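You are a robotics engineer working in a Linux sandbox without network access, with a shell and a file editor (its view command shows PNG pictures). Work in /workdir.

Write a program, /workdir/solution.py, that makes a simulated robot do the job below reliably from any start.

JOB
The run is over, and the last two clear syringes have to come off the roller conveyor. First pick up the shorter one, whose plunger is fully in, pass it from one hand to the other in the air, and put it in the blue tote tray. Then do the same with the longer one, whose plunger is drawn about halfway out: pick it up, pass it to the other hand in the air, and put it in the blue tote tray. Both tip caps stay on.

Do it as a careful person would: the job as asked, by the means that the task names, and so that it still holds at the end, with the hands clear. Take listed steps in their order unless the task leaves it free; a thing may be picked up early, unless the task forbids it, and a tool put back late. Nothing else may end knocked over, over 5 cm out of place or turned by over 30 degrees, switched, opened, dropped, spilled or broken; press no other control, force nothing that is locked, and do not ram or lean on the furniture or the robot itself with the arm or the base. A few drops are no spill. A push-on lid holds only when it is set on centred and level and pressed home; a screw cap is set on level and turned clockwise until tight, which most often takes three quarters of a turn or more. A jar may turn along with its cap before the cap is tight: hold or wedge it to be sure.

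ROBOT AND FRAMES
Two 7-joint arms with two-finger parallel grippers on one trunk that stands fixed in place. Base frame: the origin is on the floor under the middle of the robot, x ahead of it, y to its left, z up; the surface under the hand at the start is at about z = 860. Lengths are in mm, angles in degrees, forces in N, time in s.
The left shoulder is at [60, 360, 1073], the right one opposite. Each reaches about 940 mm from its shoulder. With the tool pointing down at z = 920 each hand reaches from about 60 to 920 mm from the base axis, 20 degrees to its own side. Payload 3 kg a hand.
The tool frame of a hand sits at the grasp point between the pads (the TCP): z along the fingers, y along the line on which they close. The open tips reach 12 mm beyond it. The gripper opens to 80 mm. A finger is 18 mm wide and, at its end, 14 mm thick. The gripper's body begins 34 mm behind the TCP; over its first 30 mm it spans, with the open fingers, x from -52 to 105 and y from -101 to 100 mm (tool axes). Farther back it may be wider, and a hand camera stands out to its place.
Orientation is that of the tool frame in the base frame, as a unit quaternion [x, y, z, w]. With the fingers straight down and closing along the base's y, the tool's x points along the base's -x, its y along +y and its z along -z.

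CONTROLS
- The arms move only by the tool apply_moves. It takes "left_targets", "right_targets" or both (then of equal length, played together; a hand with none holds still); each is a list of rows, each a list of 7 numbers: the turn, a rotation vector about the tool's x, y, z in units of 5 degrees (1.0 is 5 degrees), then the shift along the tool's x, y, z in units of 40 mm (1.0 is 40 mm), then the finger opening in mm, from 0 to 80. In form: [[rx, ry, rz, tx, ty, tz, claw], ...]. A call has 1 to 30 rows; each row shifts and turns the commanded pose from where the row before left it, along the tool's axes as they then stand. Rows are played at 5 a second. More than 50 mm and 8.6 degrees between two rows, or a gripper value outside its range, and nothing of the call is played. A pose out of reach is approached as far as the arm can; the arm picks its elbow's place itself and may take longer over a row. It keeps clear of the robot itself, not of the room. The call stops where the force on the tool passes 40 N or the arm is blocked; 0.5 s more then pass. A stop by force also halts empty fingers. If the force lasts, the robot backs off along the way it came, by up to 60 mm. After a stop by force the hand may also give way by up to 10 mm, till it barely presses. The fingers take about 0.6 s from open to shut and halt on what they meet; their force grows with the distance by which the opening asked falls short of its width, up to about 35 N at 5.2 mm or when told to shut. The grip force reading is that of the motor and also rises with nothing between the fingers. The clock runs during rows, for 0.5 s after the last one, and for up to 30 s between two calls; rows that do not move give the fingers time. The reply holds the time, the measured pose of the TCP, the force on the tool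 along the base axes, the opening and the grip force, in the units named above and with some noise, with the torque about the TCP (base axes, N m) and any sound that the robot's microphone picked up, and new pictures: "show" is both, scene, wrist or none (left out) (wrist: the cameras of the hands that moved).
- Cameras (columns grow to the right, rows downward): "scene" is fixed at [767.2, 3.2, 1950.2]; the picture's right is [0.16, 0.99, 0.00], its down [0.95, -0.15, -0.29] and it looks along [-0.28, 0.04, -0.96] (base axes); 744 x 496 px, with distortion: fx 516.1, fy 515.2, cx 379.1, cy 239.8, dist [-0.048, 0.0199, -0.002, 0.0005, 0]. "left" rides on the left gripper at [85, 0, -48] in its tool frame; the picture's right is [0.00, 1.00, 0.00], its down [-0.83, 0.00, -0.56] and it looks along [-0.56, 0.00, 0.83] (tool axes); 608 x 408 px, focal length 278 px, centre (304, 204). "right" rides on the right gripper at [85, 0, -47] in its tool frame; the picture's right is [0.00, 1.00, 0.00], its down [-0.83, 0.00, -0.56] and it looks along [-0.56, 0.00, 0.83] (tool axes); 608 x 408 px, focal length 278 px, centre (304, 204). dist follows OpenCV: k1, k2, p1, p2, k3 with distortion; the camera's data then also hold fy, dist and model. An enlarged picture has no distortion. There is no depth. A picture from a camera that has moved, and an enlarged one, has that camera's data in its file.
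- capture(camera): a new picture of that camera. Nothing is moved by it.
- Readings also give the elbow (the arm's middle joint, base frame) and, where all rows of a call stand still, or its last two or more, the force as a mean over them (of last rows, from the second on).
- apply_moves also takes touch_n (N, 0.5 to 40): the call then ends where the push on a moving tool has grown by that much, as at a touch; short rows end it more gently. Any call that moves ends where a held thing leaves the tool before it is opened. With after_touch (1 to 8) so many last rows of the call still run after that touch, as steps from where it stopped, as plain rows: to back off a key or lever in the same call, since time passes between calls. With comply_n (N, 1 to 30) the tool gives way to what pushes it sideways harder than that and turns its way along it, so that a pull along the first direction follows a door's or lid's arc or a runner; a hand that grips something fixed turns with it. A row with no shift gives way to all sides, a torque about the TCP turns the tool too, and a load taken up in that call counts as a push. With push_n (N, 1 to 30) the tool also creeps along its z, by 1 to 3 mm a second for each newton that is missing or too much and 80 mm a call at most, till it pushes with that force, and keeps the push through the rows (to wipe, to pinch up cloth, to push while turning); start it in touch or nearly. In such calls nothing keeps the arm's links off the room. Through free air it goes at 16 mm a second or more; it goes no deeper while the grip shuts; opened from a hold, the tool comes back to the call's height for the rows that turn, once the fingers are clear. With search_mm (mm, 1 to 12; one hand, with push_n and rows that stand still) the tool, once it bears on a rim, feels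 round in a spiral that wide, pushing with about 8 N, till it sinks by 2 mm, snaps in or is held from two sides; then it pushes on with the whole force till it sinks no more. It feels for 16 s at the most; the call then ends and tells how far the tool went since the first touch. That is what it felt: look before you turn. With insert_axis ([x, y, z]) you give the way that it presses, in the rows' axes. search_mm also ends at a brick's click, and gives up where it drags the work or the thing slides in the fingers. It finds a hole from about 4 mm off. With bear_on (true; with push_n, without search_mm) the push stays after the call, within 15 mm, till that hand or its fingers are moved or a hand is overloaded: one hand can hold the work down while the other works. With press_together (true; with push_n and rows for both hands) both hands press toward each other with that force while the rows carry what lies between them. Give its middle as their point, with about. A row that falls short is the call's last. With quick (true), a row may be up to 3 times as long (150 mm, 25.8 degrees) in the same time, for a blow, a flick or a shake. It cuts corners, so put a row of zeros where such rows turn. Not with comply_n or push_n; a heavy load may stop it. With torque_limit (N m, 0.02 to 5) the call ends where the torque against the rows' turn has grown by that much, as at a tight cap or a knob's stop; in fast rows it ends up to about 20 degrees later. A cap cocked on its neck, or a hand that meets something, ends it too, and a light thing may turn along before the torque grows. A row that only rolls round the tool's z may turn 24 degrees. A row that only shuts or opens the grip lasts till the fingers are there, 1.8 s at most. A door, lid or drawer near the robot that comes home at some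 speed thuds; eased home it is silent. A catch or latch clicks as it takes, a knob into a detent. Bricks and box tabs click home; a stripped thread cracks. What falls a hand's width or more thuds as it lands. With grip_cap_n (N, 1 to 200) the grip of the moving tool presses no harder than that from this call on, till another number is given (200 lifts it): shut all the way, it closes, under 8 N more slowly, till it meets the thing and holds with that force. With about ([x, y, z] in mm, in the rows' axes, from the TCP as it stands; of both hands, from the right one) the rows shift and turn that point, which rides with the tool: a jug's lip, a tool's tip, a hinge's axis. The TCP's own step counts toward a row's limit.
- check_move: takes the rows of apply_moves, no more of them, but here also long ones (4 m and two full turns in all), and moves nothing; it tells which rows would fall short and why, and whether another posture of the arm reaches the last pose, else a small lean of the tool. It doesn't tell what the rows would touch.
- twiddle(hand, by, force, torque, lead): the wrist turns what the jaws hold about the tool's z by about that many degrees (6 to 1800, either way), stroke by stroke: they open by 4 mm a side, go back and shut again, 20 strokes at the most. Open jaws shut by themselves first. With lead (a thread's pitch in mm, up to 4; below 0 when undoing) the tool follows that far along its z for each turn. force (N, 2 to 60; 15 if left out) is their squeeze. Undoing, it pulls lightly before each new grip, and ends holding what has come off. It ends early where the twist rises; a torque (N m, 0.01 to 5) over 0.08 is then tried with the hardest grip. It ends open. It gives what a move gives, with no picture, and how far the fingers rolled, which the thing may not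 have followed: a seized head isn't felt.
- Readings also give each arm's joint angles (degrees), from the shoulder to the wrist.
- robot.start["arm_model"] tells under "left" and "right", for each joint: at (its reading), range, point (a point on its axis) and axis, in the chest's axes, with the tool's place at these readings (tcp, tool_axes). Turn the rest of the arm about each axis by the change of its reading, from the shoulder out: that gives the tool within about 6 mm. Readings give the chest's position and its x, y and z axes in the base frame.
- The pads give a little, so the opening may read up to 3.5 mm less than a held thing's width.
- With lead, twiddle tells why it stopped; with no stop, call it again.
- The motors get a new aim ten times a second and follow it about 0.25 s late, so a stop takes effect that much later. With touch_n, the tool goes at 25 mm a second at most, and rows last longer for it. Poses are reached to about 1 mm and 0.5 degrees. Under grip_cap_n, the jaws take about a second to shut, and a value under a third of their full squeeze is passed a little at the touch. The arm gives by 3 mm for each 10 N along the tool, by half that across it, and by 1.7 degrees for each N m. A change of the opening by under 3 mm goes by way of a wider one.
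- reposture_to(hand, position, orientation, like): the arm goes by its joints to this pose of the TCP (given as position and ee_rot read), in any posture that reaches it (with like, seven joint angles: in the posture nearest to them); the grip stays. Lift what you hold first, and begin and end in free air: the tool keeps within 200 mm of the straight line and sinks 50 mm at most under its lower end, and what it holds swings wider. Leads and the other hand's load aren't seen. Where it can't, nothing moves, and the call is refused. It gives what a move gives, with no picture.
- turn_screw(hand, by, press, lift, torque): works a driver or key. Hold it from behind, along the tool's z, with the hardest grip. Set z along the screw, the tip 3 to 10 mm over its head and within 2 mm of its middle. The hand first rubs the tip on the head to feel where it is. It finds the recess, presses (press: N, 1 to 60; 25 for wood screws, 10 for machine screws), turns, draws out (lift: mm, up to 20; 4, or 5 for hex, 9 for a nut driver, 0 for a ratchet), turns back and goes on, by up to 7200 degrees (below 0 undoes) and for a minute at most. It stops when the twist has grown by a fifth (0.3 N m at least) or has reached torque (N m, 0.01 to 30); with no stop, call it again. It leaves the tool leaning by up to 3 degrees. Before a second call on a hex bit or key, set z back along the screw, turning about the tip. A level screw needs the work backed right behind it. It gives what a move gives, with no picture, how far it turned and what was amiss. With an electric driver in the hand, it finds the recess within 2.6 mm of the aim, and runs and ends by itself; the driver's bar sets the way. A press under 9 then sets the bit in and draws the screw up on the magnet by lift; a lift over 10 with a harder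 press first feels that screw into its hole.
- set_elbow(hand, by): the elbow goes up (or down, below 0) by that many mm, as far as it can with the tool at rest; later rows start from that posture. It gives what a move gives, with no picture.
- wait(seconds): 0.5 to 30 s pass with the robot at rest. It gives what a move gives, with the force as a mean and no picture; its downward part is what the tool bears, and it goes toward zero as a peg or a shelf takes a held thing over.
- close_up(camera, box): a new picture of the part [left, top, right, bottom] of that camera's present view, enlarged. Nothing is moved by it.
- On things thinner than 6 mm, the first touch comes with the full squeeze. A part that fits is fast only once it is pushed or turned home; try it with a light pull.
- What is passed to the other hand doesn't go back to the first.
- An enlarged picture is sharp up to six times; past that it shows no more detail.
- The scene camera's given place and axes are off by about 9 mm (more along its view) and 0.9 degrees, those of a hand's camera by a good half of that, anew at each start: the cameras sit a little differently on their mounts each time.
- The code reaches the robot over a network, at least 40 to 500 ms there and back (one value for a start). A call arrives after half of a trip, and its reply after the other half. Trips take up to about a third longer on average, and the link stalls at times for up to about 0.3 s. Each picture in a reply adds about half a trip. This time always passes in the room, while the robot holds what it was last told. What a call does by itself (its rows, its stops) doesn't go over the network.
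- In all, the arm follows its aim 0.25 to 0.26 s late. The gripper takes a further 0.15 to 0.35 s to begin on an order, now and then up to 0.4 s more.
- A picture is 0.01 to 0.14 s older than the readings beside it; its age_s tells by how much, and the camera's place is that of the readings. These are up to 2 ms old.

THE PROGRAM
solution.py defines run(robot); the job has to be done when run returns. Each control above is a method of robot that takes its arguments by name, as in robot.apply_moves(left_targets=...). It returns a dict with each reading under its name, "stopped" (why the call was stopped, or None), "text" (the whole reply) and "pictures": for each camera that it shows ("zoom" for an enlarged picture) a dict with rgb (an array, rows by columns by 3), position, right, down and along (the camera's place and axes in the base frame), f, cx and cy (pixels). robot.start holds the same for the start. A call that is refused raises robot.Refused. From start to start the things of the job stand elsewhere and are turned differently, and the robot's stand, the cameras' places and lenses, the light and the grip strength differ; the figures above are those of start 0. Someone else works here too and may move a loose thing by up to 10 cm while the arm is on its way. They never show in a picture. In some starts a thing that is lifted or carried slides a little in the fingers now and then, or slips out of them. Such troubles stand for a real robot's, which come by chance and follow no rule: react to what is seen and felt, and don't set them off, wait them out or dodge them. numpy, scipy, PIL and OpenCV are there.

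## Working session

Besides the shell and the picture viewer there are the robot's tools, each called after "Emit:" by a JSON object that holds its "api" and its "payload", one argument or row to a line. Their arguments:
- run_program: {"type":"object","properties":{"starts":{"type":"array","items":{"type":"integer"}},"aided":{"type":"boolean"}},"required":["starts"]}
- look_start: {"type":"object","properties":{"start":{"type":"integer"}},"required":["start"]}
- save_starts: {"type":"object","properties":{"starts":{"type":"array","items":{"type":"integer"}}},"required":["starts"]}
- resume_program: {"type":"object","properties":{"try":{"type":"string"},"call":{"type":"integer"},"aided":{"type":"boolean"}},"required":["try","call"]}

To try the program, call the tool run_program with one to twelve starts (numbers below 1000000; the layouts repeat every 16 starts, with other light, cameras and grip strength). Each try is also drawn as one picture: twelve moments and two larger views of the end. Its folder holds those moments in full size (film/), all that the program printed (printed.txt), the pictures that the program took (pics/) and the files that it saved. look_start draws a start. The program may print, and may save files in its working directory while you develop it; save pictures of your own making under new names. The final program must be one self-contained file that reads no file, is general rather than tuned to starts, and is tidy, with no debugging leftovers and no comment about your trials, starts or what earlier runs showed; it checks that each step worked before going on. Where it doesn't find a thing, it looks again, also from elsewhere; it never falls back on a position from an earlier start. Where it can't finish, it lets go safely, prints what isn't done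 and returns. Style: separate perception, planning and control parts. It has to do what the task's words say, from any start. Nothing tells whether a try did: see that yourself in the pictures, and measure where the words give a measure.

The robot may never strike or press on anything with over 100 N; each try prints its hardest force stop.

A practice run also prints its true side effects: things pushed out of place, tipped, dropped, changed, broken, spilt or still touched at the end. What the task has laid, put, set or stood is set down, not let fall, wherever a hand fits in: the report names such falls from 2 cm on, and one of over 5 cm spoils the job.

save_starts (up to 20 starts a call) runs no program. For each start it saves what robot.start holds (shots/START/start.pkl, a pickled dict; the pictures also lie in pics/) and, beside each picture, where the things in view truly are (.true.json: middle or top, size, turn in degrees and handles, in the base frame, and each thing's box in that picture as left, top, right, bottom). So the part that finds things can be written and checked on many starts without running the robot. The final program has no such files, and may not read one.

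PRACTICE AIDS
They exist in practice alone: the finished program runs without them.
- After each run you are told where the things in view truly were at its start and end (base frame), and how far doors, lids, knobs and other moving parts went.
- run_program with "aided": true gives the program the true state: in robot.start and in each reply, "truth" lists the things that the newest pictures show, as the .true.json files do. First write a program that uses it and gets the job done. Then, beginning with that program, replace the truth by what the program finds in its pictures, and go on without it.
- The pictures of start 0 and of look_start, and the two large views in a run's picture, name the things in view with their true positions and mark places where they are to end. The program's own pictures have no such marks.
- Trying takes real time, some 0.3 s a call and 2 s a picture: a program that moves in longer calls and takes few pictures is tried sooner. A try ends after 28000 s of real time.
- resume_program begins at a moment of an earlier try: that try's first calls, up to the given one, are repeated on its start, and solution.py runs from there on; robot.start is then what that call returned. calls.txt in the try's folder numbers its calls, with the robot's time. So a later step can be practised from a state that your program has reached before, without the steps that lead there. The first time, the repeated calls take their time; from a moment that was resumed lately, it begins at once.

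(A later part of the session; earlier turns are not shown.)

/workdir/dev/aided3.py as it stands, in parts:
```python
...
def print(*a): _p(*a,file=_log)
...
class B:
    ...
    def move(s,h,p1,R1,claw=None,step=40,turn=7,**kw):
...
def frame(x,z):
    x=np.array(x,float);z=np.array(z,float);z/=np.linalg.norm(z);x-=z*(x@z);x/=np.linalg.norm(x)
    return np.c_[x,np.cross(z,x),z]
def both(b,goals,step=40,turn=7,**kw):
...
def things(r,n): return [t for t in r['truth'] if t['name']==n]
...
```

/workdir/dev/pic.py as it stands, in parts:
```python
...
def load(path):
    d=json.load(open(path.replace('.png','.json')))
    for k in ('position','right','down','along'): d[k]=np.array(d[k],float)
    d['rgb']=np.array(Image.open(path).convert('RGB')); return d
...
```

View /workdir/pics/a.png

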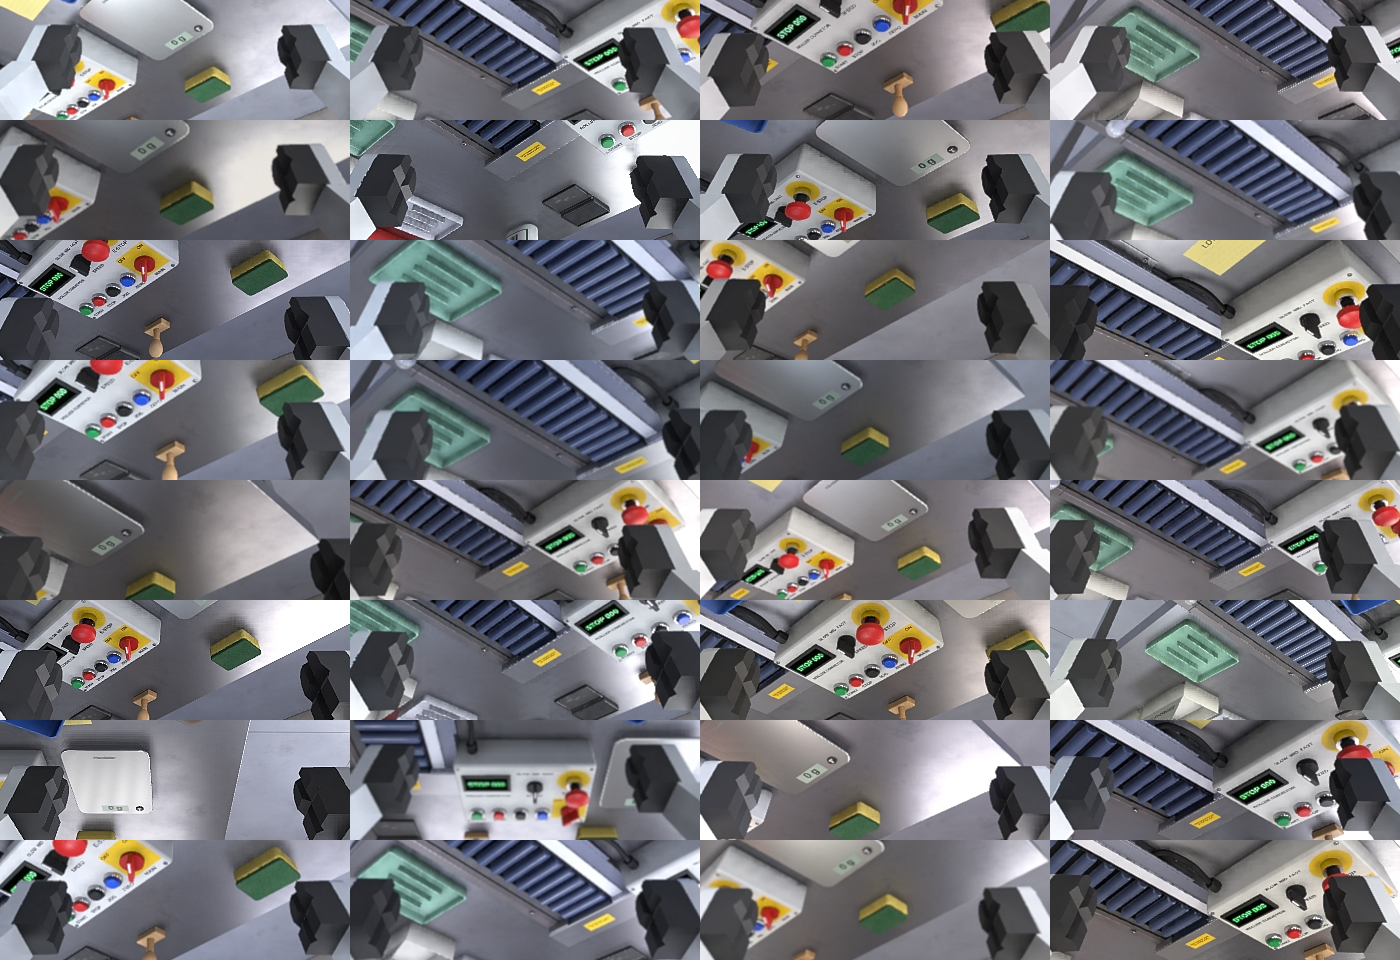

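```bash
cd /workdir; ls; ls dev runs shots; cat dev/lib0.py; cat dev/aided3.py; cat dev/pic.py; cat dev/mont.py
```

```text
dev
pics
runs
shots
solution.py
start0
dev:
aided1.py
aided2.py
aided3.py
lib0.py
mont.py
pic.py
short.py
t1.py
t2.py

runs:
002_start1
003_start0
004_start0
005_start0
006_start1
006_start2
006_start3
006_start4
006_start5
006_start6
006_start7
006_start8
007_start0
007_start8
008_start10
008_start11
008_start12
008_start13
008_start14
008_start15
008_start16
008_start17
008_start18
008_start19
008_start20
008_start9

shots:
0
1
10
11
12
13
14
15
2
3
4
5
6
7
8
9
import numpy as np, pickle, time
from scipy.spatial.transform import Rotation as Rot
np.set_printoptions(precision=2, suppress=True, linewidth=160)
class B:
    def __init__(s, robot):
        s.r=robot; s.last=robot.start; s.claw={'left':80,'right':80}
    def pose(s,h):
        return np.array(s.last[h+'_position'],float), Rot.from_quat(s.last[h+'_ee_rot']).as_matrix()
    def rows(s,h,p1,R1,claw,n=None,step=40,turn=7):
        p0,R0=s.pose(h)
        rv=Rot.from_matrix(R0.T@R1).as_rotvec()
        if n is None: n=max(1,int(np.ceil(max(np.linalg.norm(p1-p0)/step,np.degrees(np.linalg.norm(rv))/turn))))
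        out=[];R=R0
        for i in range(n):
            t=R.T@(p1-p0)/n
            out.append([*(np.degrees(rv)/n/5),*(t/40),claw])
            R=R@Rot.from_rotvec(rv/n).as_matrix()
        return [[float(v) for v in r] for r in out]
    def move(s,h,p1,R1,claw=None,step=40,turn=7,**kw):
        if claw is not None: s.claw[h]=claw
        rows=s.rows(h,np.array(p1,float),R1,s.claw[h],step=step,turn=turn)
        for i in range(0,len(rows),30):
            s.last=s.r.apply_moves(**{h+'_targets':rows[i:i+30]},**kw)
            if s.last['stopped']: break
        p,R=s.pose(h)
        print(h,'err',p-p1,np.degrees(Rot.from_matrix(R1.T@R).as_rotvec()),s.last['stopped'],s.last[h+'_joint angles'],'gap',s.last[h+'_finger_gap'],s.last[h+'_grasp_force'],s.last[h+'_contact_force'],'t',s.last['clock'])
        return s.last
def frame(x,z):
    x=np.array(x,float);z=np.array(z,float);z/=np.linalg.norm(z);x-=z*(x@z);x/=np.linalg.norm(x)
    return np.c_[x,np.cross(z,x),z]
import numpy as np, pickle, time
_log=open('log.txt','w',buffering=1)
_p=print
def print(*a): _p(*a,file=_log)
from scipy.spatial.transform import Rotation as Rot
np.set_printoptions(precision=2, suppress=True, linewidth=160)
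class B:
    def __init__(s, robot):
        s.r=robot; s.last=robot.start; s.claw={'left':80,'right':80}
    def pose(s,h):
        return np.array(s.last[h+'_position'],float), Rot.from_quat(s.last[h+'_ee_rot']).as_matrix()
    def rows(s,h,p1,R1,claw,n=None,step=40,turn=7):
        p0,R0=s.pose(h)
        rv=Rot.from_matrix(R0.T@R1).as_rotvec()
        if n is None: n=max(1,int(np.ceil(max(np.linalg.norm(p1-p0)/step,np.degrees(np.linalg.norm(rv))/turn))))
        out=[];R=R0
        for i in range(n):
            t=R.T@(p1-p0)/n
            out.append([*(np.degrees(rv)/n/5),*(t/40),claw])
            R=R@Rot.from_rotvec(rv/n).as_matrix()
        return [[float(v) for v in r] for r in out]
    def move(s,h,p1,R1,claw=None,step=40,turn=7,**kw):
        if claw is not None: s.claw[h]=claw
        rows=s.rows(h,np.array(p1,float),R1,s.claw[h],step=step,turn=turn)
        for i in range(0,len(rows),30):
            s.last=s.r.apply_moves(**{h+'_targets':rows[i:i+30]},**kw)
            if s.last['stopped']: break
        p,R=s.pose(h)
        print(h,'err',p-p1,np.degrees(Rot.from_matrix(R1.T@R).as_rotvec()),s.last['stopped'],s.last[h+'_joint angles'],'gap',s.last[h+'_finger_gap'],s.last[h+'_grasp_force'],s.last[h+'_contact_force'],'t',s.last['clock'])
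        return s.last
def frame(x,z):
    x=np.array(x,float);z=np.array(z,float);z/=np.linalg.norm(z);x-=z*(x@z);x/=np.linalg.norm(x)
    return np.c_[x,np.cross(z,x),z]
def both(b,goals,step=40,turn=7,**kw):
    n=1
    for h,(p1,R1) in goals.items():
        n=max(n,len(b.rows(h,np.array(p1,float),R1,0,step=step,turn=turn)))
    rows={h:b.rows(h,np.array(p1,float),R1,b.claw[h],n=n) for h,(p1,R1) in goals.items()}
    for i in range(0,n,30):
        b.last=b.r.apply_moves(**{h+'_targets':r[i:i+30] for h,r in rows.items()},**kw)
        if b.last['stopped']: break
    for h,(p1,R1) in goals.items():
        p,R=b.pose(h)
        print(h,'err',p-p1,np.degrees(Rot.from_matrix(R1.T@R).as_rotvec()),b.last['stopped'],b.last[h+'_joint angles'],'gap',b.last[h+'_finger_gap'],'elbow',b.last[h+'_elbow'],'t',b.last['clock'])
    return b.last
def grip(b,h,c,n=3,**kw):
    b.claw[h]=c
    b.last=b.r.apply_moves(**{h+'_targets':[[0,0,0,0,0,0,c]]*n},**kw)
    print('grip',h,c,b.last[h+'_finger_gap'],b.last['stopped'],b.last['left_contact_force'],b.last['right_contact_force'])
    return b.last
def things(r,n): return [t for t in r['truth'] if t['name']==n]
def rep(b,r,h):
    p,R=b.pose(h)
    for t in things(r,'blue tote tray'):
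        if np.linalg.norm(np.array(t['centre'])-b.tray)>3: print('TRAY MOVED',t['centre'],t['yaw']); b.tray=np.array(t['centre'])
    for t in things(r,'syringe'):
        q=R.T@(np.array(t['centre'])-p)
        if np.linalg.norm(q)<100: print('      in',h,q,t['yaw'],t['tilt'])
        else: print('      at',t['centre'],t['yaw'],t['tilt'])
    extra=[l for l in r['text'].split('\n') if not l.startswith(('left','right','clock','chest'))]
    if extra: print('      TEXT',extra)
def run(robot):
    b=B(robot)
    sy=sorted(things(robot.start,'syringe'),key=lambda t:-t['centre'][0])
    tray=things(robot.start,'blue tote tray')[0]
    b.tray=np.array(tray['centre'])
    a=np.radians(sy[0]['yaw']+90); ax=np.array([np.cos(a),np.sin(a),0])
    R=frame(ax,[0,0,-1]); up=np.array([0,0,1.])
    for k,t in enumerate(sy):
        c=np.array(t['centre'])
        r=b.move('right',c-ax*22+up*110,R,claw=34,show='wrist'); rep(b,r,'right')
        t=min(things(r,'syringe'),key=lambda s:np.linalg.norm(np.array(s['centre'])-c)); c1=np.array(t['centre'])
        if np.linalg.norm(c1-c)>3: print('SYRINGE MOVED',c,t)
        c=c1;g=c-ax*22
        r=b.move('right',g+up*22,R,show='wrist'); rep(b,r,'right')
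        r=b.move('right',g,R,step=1.5,touch_n=2); print(r['right_position'])
        p0=b.pose('right')[0]
        r=grip(b,'right',0,show='wrist',grip_cap_n=4); rep(b,r,'right'); print(r['right_grasp_force'])
        side=R[:,1]
        sd=15.9/40
        rows=[[0,0,0,0,0,-.1,0]]*3+[[0,0,0,0,sd/3,0,0]]*3+[[0,0,0,0,0,.05,0]]*6+[[0]*7]
        r=b.last=robot.apply_moves(right_targets=rows,show='wrist'); print('seat',r['stopped'],r['right_finger_gap'],r['right_contact_force'],r['right_position']); rep(b,r,'right')
        r=grip(b,'right',0,show='wrist',grip_cap_n=200); rep(b,r,'right'); print(r['right_grasp_force'])
        g=g+side*15.9
        r=b.move('right',g+up*50,R,step=10,show='wrist'); rep(b,r,'right')
        H=np.array([tray['centre'][0],tray['centre'][1],1100.])
        H[0]=np.clip(H[0],450,600); H[1]=np.clip(H[1],-150,100)
        r=b.move('right',g+up*130,R,show='wrist'); rep(b,r,'right')
        RR=frame([-1,0,0],[0,1,0]); RL=frame([-1,0,0],[0,-1,0])
        r=both(b,{'right':(H+[17,-3,0],RR),'left':(H+[-17,120,0],RL)},show='wrist'); rep(b,r,'right')
        if r['right_finger_gap']<5: _p('LOST right',k); return
        b.claw['left']=45
        r=b.move('left',H+[-17,50,0],RL,show='wrist'); rep(b,r,'right')
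        r=b.move('left',H+[-17,3,0],RL,step=10,show='wrist'); rep(b,r,'right')
        r=grip(b,'left',0,show='wrist'); rep(b,r,'left')
        r=grip(b,'right',45,show='wrist'); rep(b,r,'left')
        r=b.move('right',H+[17,-100,0],RR,show='wrist'); rep(b,r,'left')
        tray=(things(r,'blue tote tray')+[tray])[0]
        a=np.radians(tray['yaw']+90); tx=np.array([np.cos(a),np.sin(a),0])
        if tx@np.array([-1,-.3,0])<0: tx=-tx
        RT=frame(tx,[0,0,-1])
        T=np.array([*tray['centre'][:2],867])+RT[:,1]*(35 if k==0 else -35)+tx*(15 if k else 0)
        r=b.move('right',[500,-330,1150],frame([-1,0,0],[0,0,-1]))
        r=b.move('left',T+up*150,RT,show='wrist'); rep(b,r,'left')
        if r['left_finger_gap']<5: _p('LOST left',k); return
        r=b.move('left',T+up*25,RT,show='wrist'); rep(b,r,'left')
        r=b.move('left',T+up*5,RT,step=1.5,touch_n=2,show='wrist'); rep(b,r,'left'); print(r['left_position'])
        r=grip(b,'left',35,show='wrist'); rep(b,r,'left')
        r=b.move('left',T+up*130,RT,show='wrist'); rep(b,r,'left')
        r=b.move('left',[450,350,1150],frame([-1,0,0],[0,0,-1]),show='scene'); rep(b,r,'left')
import json, numpy as np, cv2
from PIL import Image
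def load(path):
    d=json.load(open(path.replace('.png','.json')))
    for k in ('position','right','down','along'): d[k]=np.array(d[k],float)
    d['rgb']=np.array(Image.open(path).convert('RGB')); return d
def proj(c,P):
    q=np.asarray(P,float)-c['position']; z=q@c['along']; x=q@c['right']/z; y=q@c['down']/z
    if 'dist' in c:
        k1,k2,p1,p2,k3=c['dist']; r2=x*x+y*y; g=1+k1*r2+k2*r2**2+k3*r2**3
        x,y=x*g+2*p1*x*y+p2*(r2+2*x*x), y*g+p1*(r2+2*y*y)+2*p2*x*y
    return np.stack([c['f']*x+c['cx'],c.get('fy',c['f'])*y+c['cy']],-1)
def ortho(c,o,u,v,ur,vr,res):
    U,V=np.meshgrid(np.arange(*ur,res),np.arange(*vr,res))
    P=np.array(o)+U[...,None]*np.array(u)+V[...,None]*np.array(v)
    m=proj(c,P).astype(np.float32)
    return cv2.remap(c['rgb'],m[...,0],m[...,1],cv2.INTER_CUBIC)
def grid(im,ur,vr,res,step=10):
    im=im.copy()
    for a in range(int(np.ceil(ur[0]/step))*step,int(ur[1]),step):
        x=int(round((a-ur[0])/res)); im[::4,x]=(255,255,0) if a else (255,0,0); cv2.putText(im,str(a),(x+1,10),0,.33,(255,0,0))
    for a in range(int(np.ceil(vr[0]/step))*step,int(vr[1]),step):
        y=int(round((a-vr[0])/res)); im[y,::4]=(255,255,0) if a else (255,0,0); cv2.putText(im,str(a),(0,y-1),0,.33,(255,0,0))
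    return im
import sys
from PIL import Image, ImageDraw
out=sys.argv[1]; cols=int(sys.argv[2]); fs=sys.argv[3:]
ims=[Image.open(f).convert('RGB') for f in fs]
w=max(i.width for i in ims);h=max(i.height for i in ims)
M=Image.new('RGB',(w*cols,h*((len(ims)+cols-1)//cols)))
for k,(i,f) in enumerate(zip(ims,fs)):
    ImageDraw.Draw(i).text((3,3),'/'.join(f.split('/')[-3::2]),fill=(255,255,0))
    M.paste(i,((k%cols)*w,(k//cols)*h))
if M.width>1900: M=M.resize((1900,int(M.height*1900/M.width)),Image.LANCZOS)
M.save(out)
```

View /workdir/start0/pics/000_scene.png

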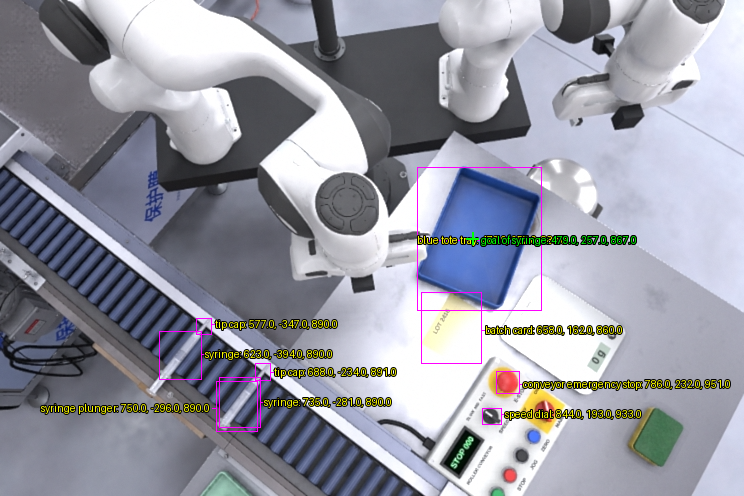

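```bash
cd /workdir; ls runs/008_start9/pics | head -80; cat runs/008_start9/calls.txt | cut -c1-150 | head -50; ls pics | head; cat runs/008_start9/pics/001_right.json; ls shots/0/pics; cat shots/0/pics/000_right.true.json
```

```text
000_left.json
000_left.png
000_right.json
000_right.png
000_scene.json
000_scene.png
001_right.json
001_right.png
002_right.json
002_right.png
005_right.json
005_right.png
006_right.json
006_right.png
008_right.json
008_right.png
009_right.json
009_right.png
010_right.json
010_right.png
011_left.json
011_left.png
011_right.json
011_right.png
013_left.json
013_left.png
014_left.json
014_left.png
015_left.json
015_left.png
017_right.json
017_right.png
018_right.json
018_right.png
021_left.json
021_left.png
022_left.json
022_left.png
024_left.json
024_left.png
025_left.json
025_left.png
027_left.json
027_left.png
028_scene.json
028_scene.png
029_right.json
029_right.png
030_right.json
030_right.png
033_right.json
033_right.png
034_right.json
034_right.png
036_right.json
036_right.png
037_right.json
037_right.png
038_right.json
038_right.png
040_left.json
040_left.png
040_right.json
040_right.png
041_left.json
041_left.png
043_left.json
043_left.png
044_left.json
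044_left.png
045_right.json
045_right.png
047_right.json
047_right.png
049_left.json
049_left.png
051_left.json
051_left.png
052_left.json
052_left.png
1 2.9 s apply_moves
2 4.7 s apply_moves
3 8.2 s apply_moves
4 12.1 s apply_moves
5 15.8 s apply_moves
6 17.5 s apply_moves
7 19.4 s apply_moves
8 21.1 s apply_moves
9 25.4 s apply_moves
10 27.1 s apply_moves
11 29.1 s apply_moves
12 31.2 s apply_moves
13 33.2 s apply_moves
14 34.9 s apply_moves
15 38.6 s apply_moves
16 42.4 s apply_moves
17 44.4 s apply_moves
18 47.9 s apply_moves
19 49.8 s apply_moves
20 51.5 s apply_moves
21 54.4 s apply_moves
22 57.0 s apply_moves
23 58.6 s apply_moves
24 61.5 s apply_moves
25 64.2 s apply_moves
26 68.0 s apply_moves
27 70.2 s apply_moves
28 72.0 s apply_moves
29 73.7 s apply_moves
30 77.9 s apply_moves
31 79.6 s apply_moves
32 81.7 s apply_moves
33 83.8 s apply_moves
34 85.9 s apply_moves
35 87.6 s apply_moves
36 91.2 s apply_moves
37 95.1 s apply_moves
38 97.1 s apply_moves
39 100.6 s apply_moves
40 102.7 s apply_moves
41 104.3 s apply_moves
42 107.4 s apply_moves
a.png
b.png
m0.png
m1.png
m2.png
m3.png
{"position": [725.2, -270.2, 1047.0], "right": [0.7098, 0.7044, -0.0017], "down": [0.5834, -0.5865, 0.5619], "along": [0.3948, -0.3999, -0.8272], "f": 278.3, "cx": 304.0, "cy": 204.0, "age_s": 0.051}000_left.json
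000_left.png
000_left.true.json
000_right.json
000_right.png
000_right.true.json
000_scene.json
000_scene.png
000_scene.true.json
{"time_s": 0.0, "things": [{"name": "syringe", "centre": [735.0, -281.0, 890.0], "size": [27.0, 27.0, 118.0], "yaw": 45.0, "tilt": 90, "foot_top_z": [872.0, 909.0], "box": [95, 201, 140, 250]}, {"name": "blue tote tray", "centre": [479.0, 257.0, 883.0], "size": [190.0, 270.0, 45.0], "yaw": 58.0, "tilt": 0, "foot_top_z": [860.0, 905.0], "box": [400, 0, 608, 171]}, {"name": "syringe", "centre": [623.0, -394.0, 890.0], "size": [27.0, 27.0, 118.0], "yaw": -135.0, "tilt": 90, "foot_top_z": [877.0, 904.0], "box": [0, 125, 20, 188]}, {"name": "batch card", "centre": [658.0, 162.0, 860.0], "size": [127.0, 76.0, 0.0], "yaw": 139.0, "tilt": 0, "foot_top_z": [860.0, 860.0], "box": [369, 118, 475, 210]}, {"name": "tip cap", "centre": [688.0, -234.0, 891.0], "size": [9.0, 8.0, 37.0], "yaw": 45.0, "tilt": 90, "foot_top_z": [885.0, 897.0], "box": [132, 188, 149, 206]}, {"name": "conveyor emergency stop", "centre": [786.0, 232.0, 951.0], "handles": [[786.0, 232.0, 958.0]], "moves": "slides", "axis": [0.0, 0.0, -1.0], "now": 0.0, "shut_open": [0.0, 8.0], "box": [456, 266, 489, 294]}, {"name": "speed dial", "centre": [844.0, 193.0, 933.0], "handles": [[844.0, 193.0, 940.0]], "moves": "turns", "axis": [0.0, 0.0, -1.0], "pivot": [844.0, 193.0, 922.0], "now": 50.0, "shut_open": [0.0, 100.0]}, {"name": "syringe plunger", "centre": [750.0, -296.0, 890.0], "handles": [[781.0, -327.0, 890.0]], "moves": "slides", "axis": [0.71, -0.71, 0.0], "now": -0.0, "shut_open": [0.0, 66.0], "box": [94, 208, 136, 252]}, {"name": "tip cap", "centre": [577.0, -347.0, 890.0], "size": [9.0, 8.0, 37.0], "yaw": -135.0, "tilt": 90, "foot_top_z": [886.0, 894.0], "box": [7, 105, 24, 131]}]}
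```

```bash
cd /workdir; python dev/mont.py /tmp/m.png 3 runs/008_start9/pics/001_right.png runs/008_start9/pics/002_right.png runs/008_start9/pics/004_right.png runs/008_start9/pics/005_right.png runs/008_start9/pics/007_right.png runs/008_start9/pics/008_right.png 2>&1; ls runs/008_start9/pics/*.png | wc -l
```

```text
Traceback (most recent call last):
  File "/workdir/dev/mont.py", line 4, in <module>
    ims=[Image.open(f).convert('RGB') for f in fs]
         ~~~~~~~~~~^^^
FileNotFoundError: [Errno 2] No such file or directory: 'runs/008_start9/pics/004_right.png'
43
```

```bash
cd /workdir; d=runs/008_start9/pics; python dev/mont.py /tmp/m.png 3 $d/000_right.png $d/001_right.png $d/002_right.png $d/005_right.png $d/008_right.png $d/011_right.png $d/013_left.png $d/021_left.png $d/024_left.png
```

```text
(no output)
```

View /tmp/m.png

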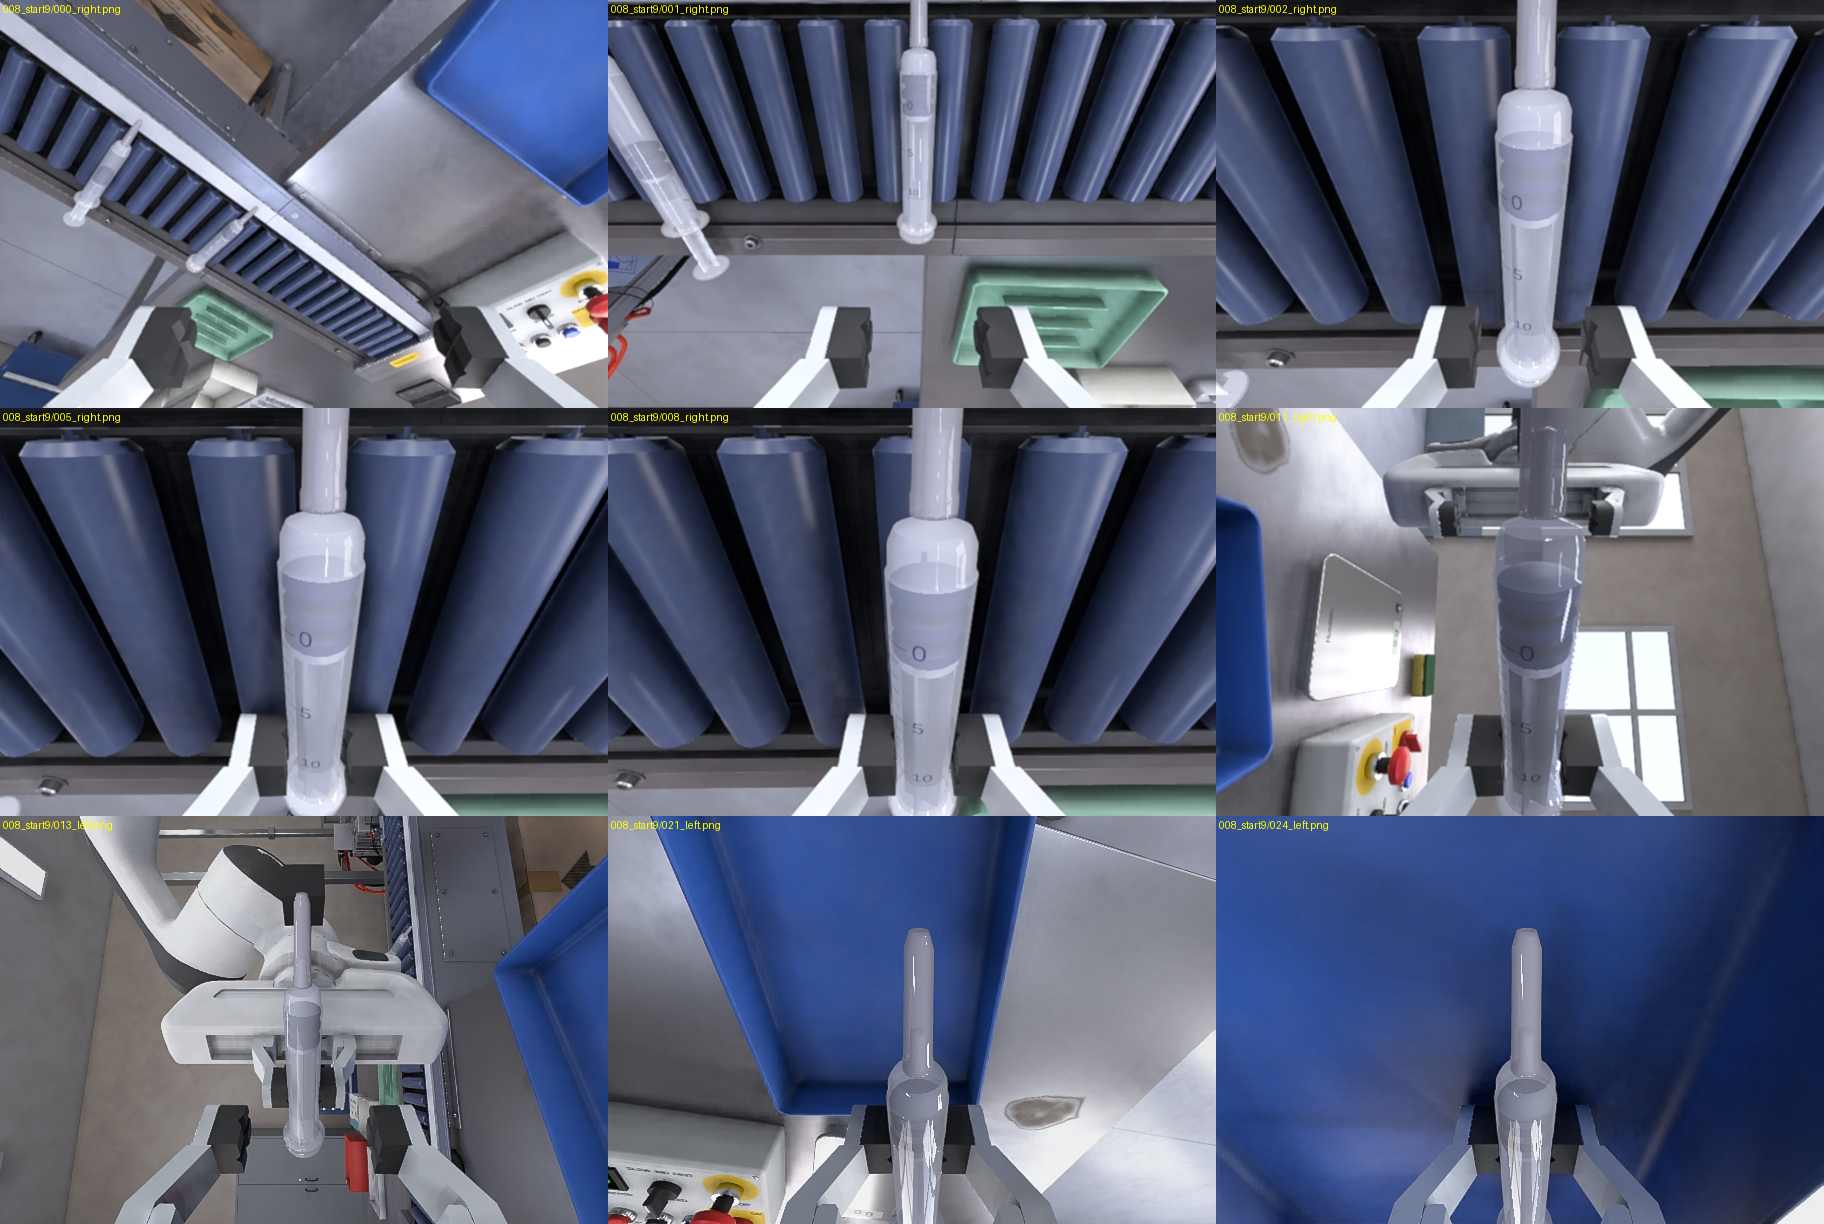

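```bash
cd /workdir; python - <<'E'
import pickle,json,numpy as np
for s in range(16):
    d=pickle.load(open(f'shots/{s}/start.pkl','rb'))
    T=json.load(open(f'shots/{s}/pics/000_scene.true.json'))['things']
    for f in ('left','right'): T+=json.load(open(f'shots/{s}/pics/000_{f}.true.json'))['things']
    tr=[t for t in T if t['name']=='blue tote tray'][0]
    sy={tuple(t['centre'][:2]) for t in T if t['name']=='syringe'}
    print(s,np.round(d['left_position']),np.round(d['right_position']),tr['centre'][:2],tr['yaw'],sorted(sy),np.round(d['pictures']['scene']['position']))
E
cat > dev/col1.py <<'E'
exec_lib=1
E
python - <<'E'
lib=open('/workdir/dev/aided3.py').read().split('def run(robot):')[0]
body='''
def run(robot):
    b=B(robot)
    sy=sorted(things(robot.start,'syringe'),key=lambda t:-t['centre'][0])
    tray=things(robot.start,'blue tote tray')[0]
    D=frame([-1,0,0],[0,0,-1]); up=np.array([0,0,1.])
    def rot(z,y,x): return D@Rot.from_euler('zyx',[z,y,x],degrees=True).as_matrix()
    PL=np.array([500,330,1170.]);PR=np.array([600,-200,1170.])
    for i,(a,c) in enumerate([((0,0,0),80),((0,0,0),34),((35,10,0),34),((-35,10,0),34),((0,28,0),34),((0,10,20),57),((0,10,-20),18)]):
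        b.claw={'left':c,'right':c}
        R=rot(*a)
        both(b,{'left':(PL,R),'right':(PR,R)})
        r=b.last=robot.apply_moves(left_targets=[[0]*6+[c]]*2,right_targets=[[0]*6+[c]]*2,show='wrist')
        pickle.dump({k:v for k,v in r.items() if k!='truth'},open(f'cal{i}.pkl','wb'))
    r=robot.close_up(camera='right',box=[204,272,404,406]); 
    r=robot.check_move(right_targets=[[0,0,0,-20,0,0,30]]); print(r)
    r=robot.check_move(right_targets=[[0,0,0,-1,0,0,30]]); print(r)
    b.claw={'left':34,'right':34}
    if not sy: return
    a=np.radians(sy[0]['yaw']+90); ax=np.array([np.cos(a),np.sin(a),0])
    R=frame(ax,[0,0,-1])
    for k,t in enumerate(sy):
        c=np.array(t['centre'])
        r=b.move('right',c+ax*8+up*135,R,show='wrist')
        pickle.dump(r,open(f'hover{k}.pkl','wb'))
        r=b.move('right',c-ax*22+up*30,R,show='wrist')
        pickle.dump(r,open(f'near{k}.pkl','wb'))
        r=b.move('right',c+ax*8+up*135,R)
    r=b.last=robot.reposture_to(hand='right',position=[450,-400,1200],orientation=[0,1,0,0],like=[0,-20,0,120,0,80,0]); print(r['text'])
'''
open('/workdir/solution.py','w').write(lib+body)
open('/workdir/dev/col1.py','w').write(lib+body)
E
```

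```text
0 [ 384.  441. 1185.] [ 568.   -3. 1160.] [479.0, 257.0] 58.0 [(623.0, -394.0), (735.0, -281.0)] [ 767.    3. 1950.]
1 [ 417.  414. 1129.] [ 614.  -41. 1213.] [363.0, 136.0] -60.0 [(553.0, -465.0), (664.0, -351.0)] [ 354.  -81. 1991.]
2 [ 532.  239. 1196.] [ 626. -290. 1123.] [496.0, 27.0] -162.0 [(588.0, -500.0), (699.0, -387.0)] [ 627. -192. 1934.]
3 [ 585.  205. 1154.] [ 558. -258. 1128.] [520.0, -18.0] -38.0 [(588.0, -500.0), (699.0, -387.0)] [ 528. -219. 1926.]
4 [ 359.  532. 1138.] [ 485.   18. 1188.] [354.0, 233.0] -24.0 [(588.0, -429.0), (699.0, -316.0)] [ 839.    6. 1962.]
5 [ 420.  385. 1217.] [ 538.   -6. 1210.] [404.0, 181.0] -99.0 [(553.0, -394.0), (664.0, -281.0)] [ 764.   36. 1906.]
6 [ 332.  -46. 1176.] [ 372. -429. 1164.] [443.0, -262.0] -119.0 [(163.0, -669.0), (321.0, -668.0)] [ 192. -365. 2254.]
7 [ 562.  361. 1149.] [ 519. -114. 1166.] [529.0, 78.0] 39.0 [(553.0, -394.0), (664.0, -281.0)] [ 765. -101. 1890.]
8 [ 576.  183. 1157.] [ 517. -242. 1162.] [501.0, -19.0] -49.0 [(553.0, -465.0), (664.0, -351.0)] [ 716.  -37. 1884.]
9 [ 478.  321. 1139.] [ 589. -193. 1140.] [554.0, 79.0] 149.0 [(659.0, -429.0), (770.0, -316.0)] [ 926. -151. 1860.]
10 [ 477.  450. 1205.] [ 484.   32. 1126.] [419.0, 202.0] -42.0 [(588.0, -429.0), (699.0, -316.0)] [ 417.  -93. 1989.]
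11 [ 410.  533. 1177.] [ 485.   19. 1177.] [388.0, 214.0] 26.0 [(623.0, -394.0), (735.0, -281.0)] [ 316.  310. 2324.]
12 [ 339.  392. 1208.] [ 513.  -30. 1189.] [429.0, 172.0] -142.0 [(623.0, -394.0), (735.0, -281.0)] [ 808.   -2. 1913.]
13 [ 516.  201. 1168.] [ 460. -293. 1221.] [610.0, -56.0] 128.0 [(588.0, -429.0), (699.0, -316.0)] [ 592.  -56. 1861.]
14 [ 351.  486. 1134.] [ 528.    6. 1118.] [348.0, 177.0] 88.0 [(553.0, -465.0), (664.0, -351.0)] [ 739.  -98. 1977.]
15 [ 443.  497. 1185.] [ 567.   81. 1127.] [361.0, 269.0] -127.0 [(623.0, -394.0), (735.0, -281.0)] [ 459.  158. 2013.]
```

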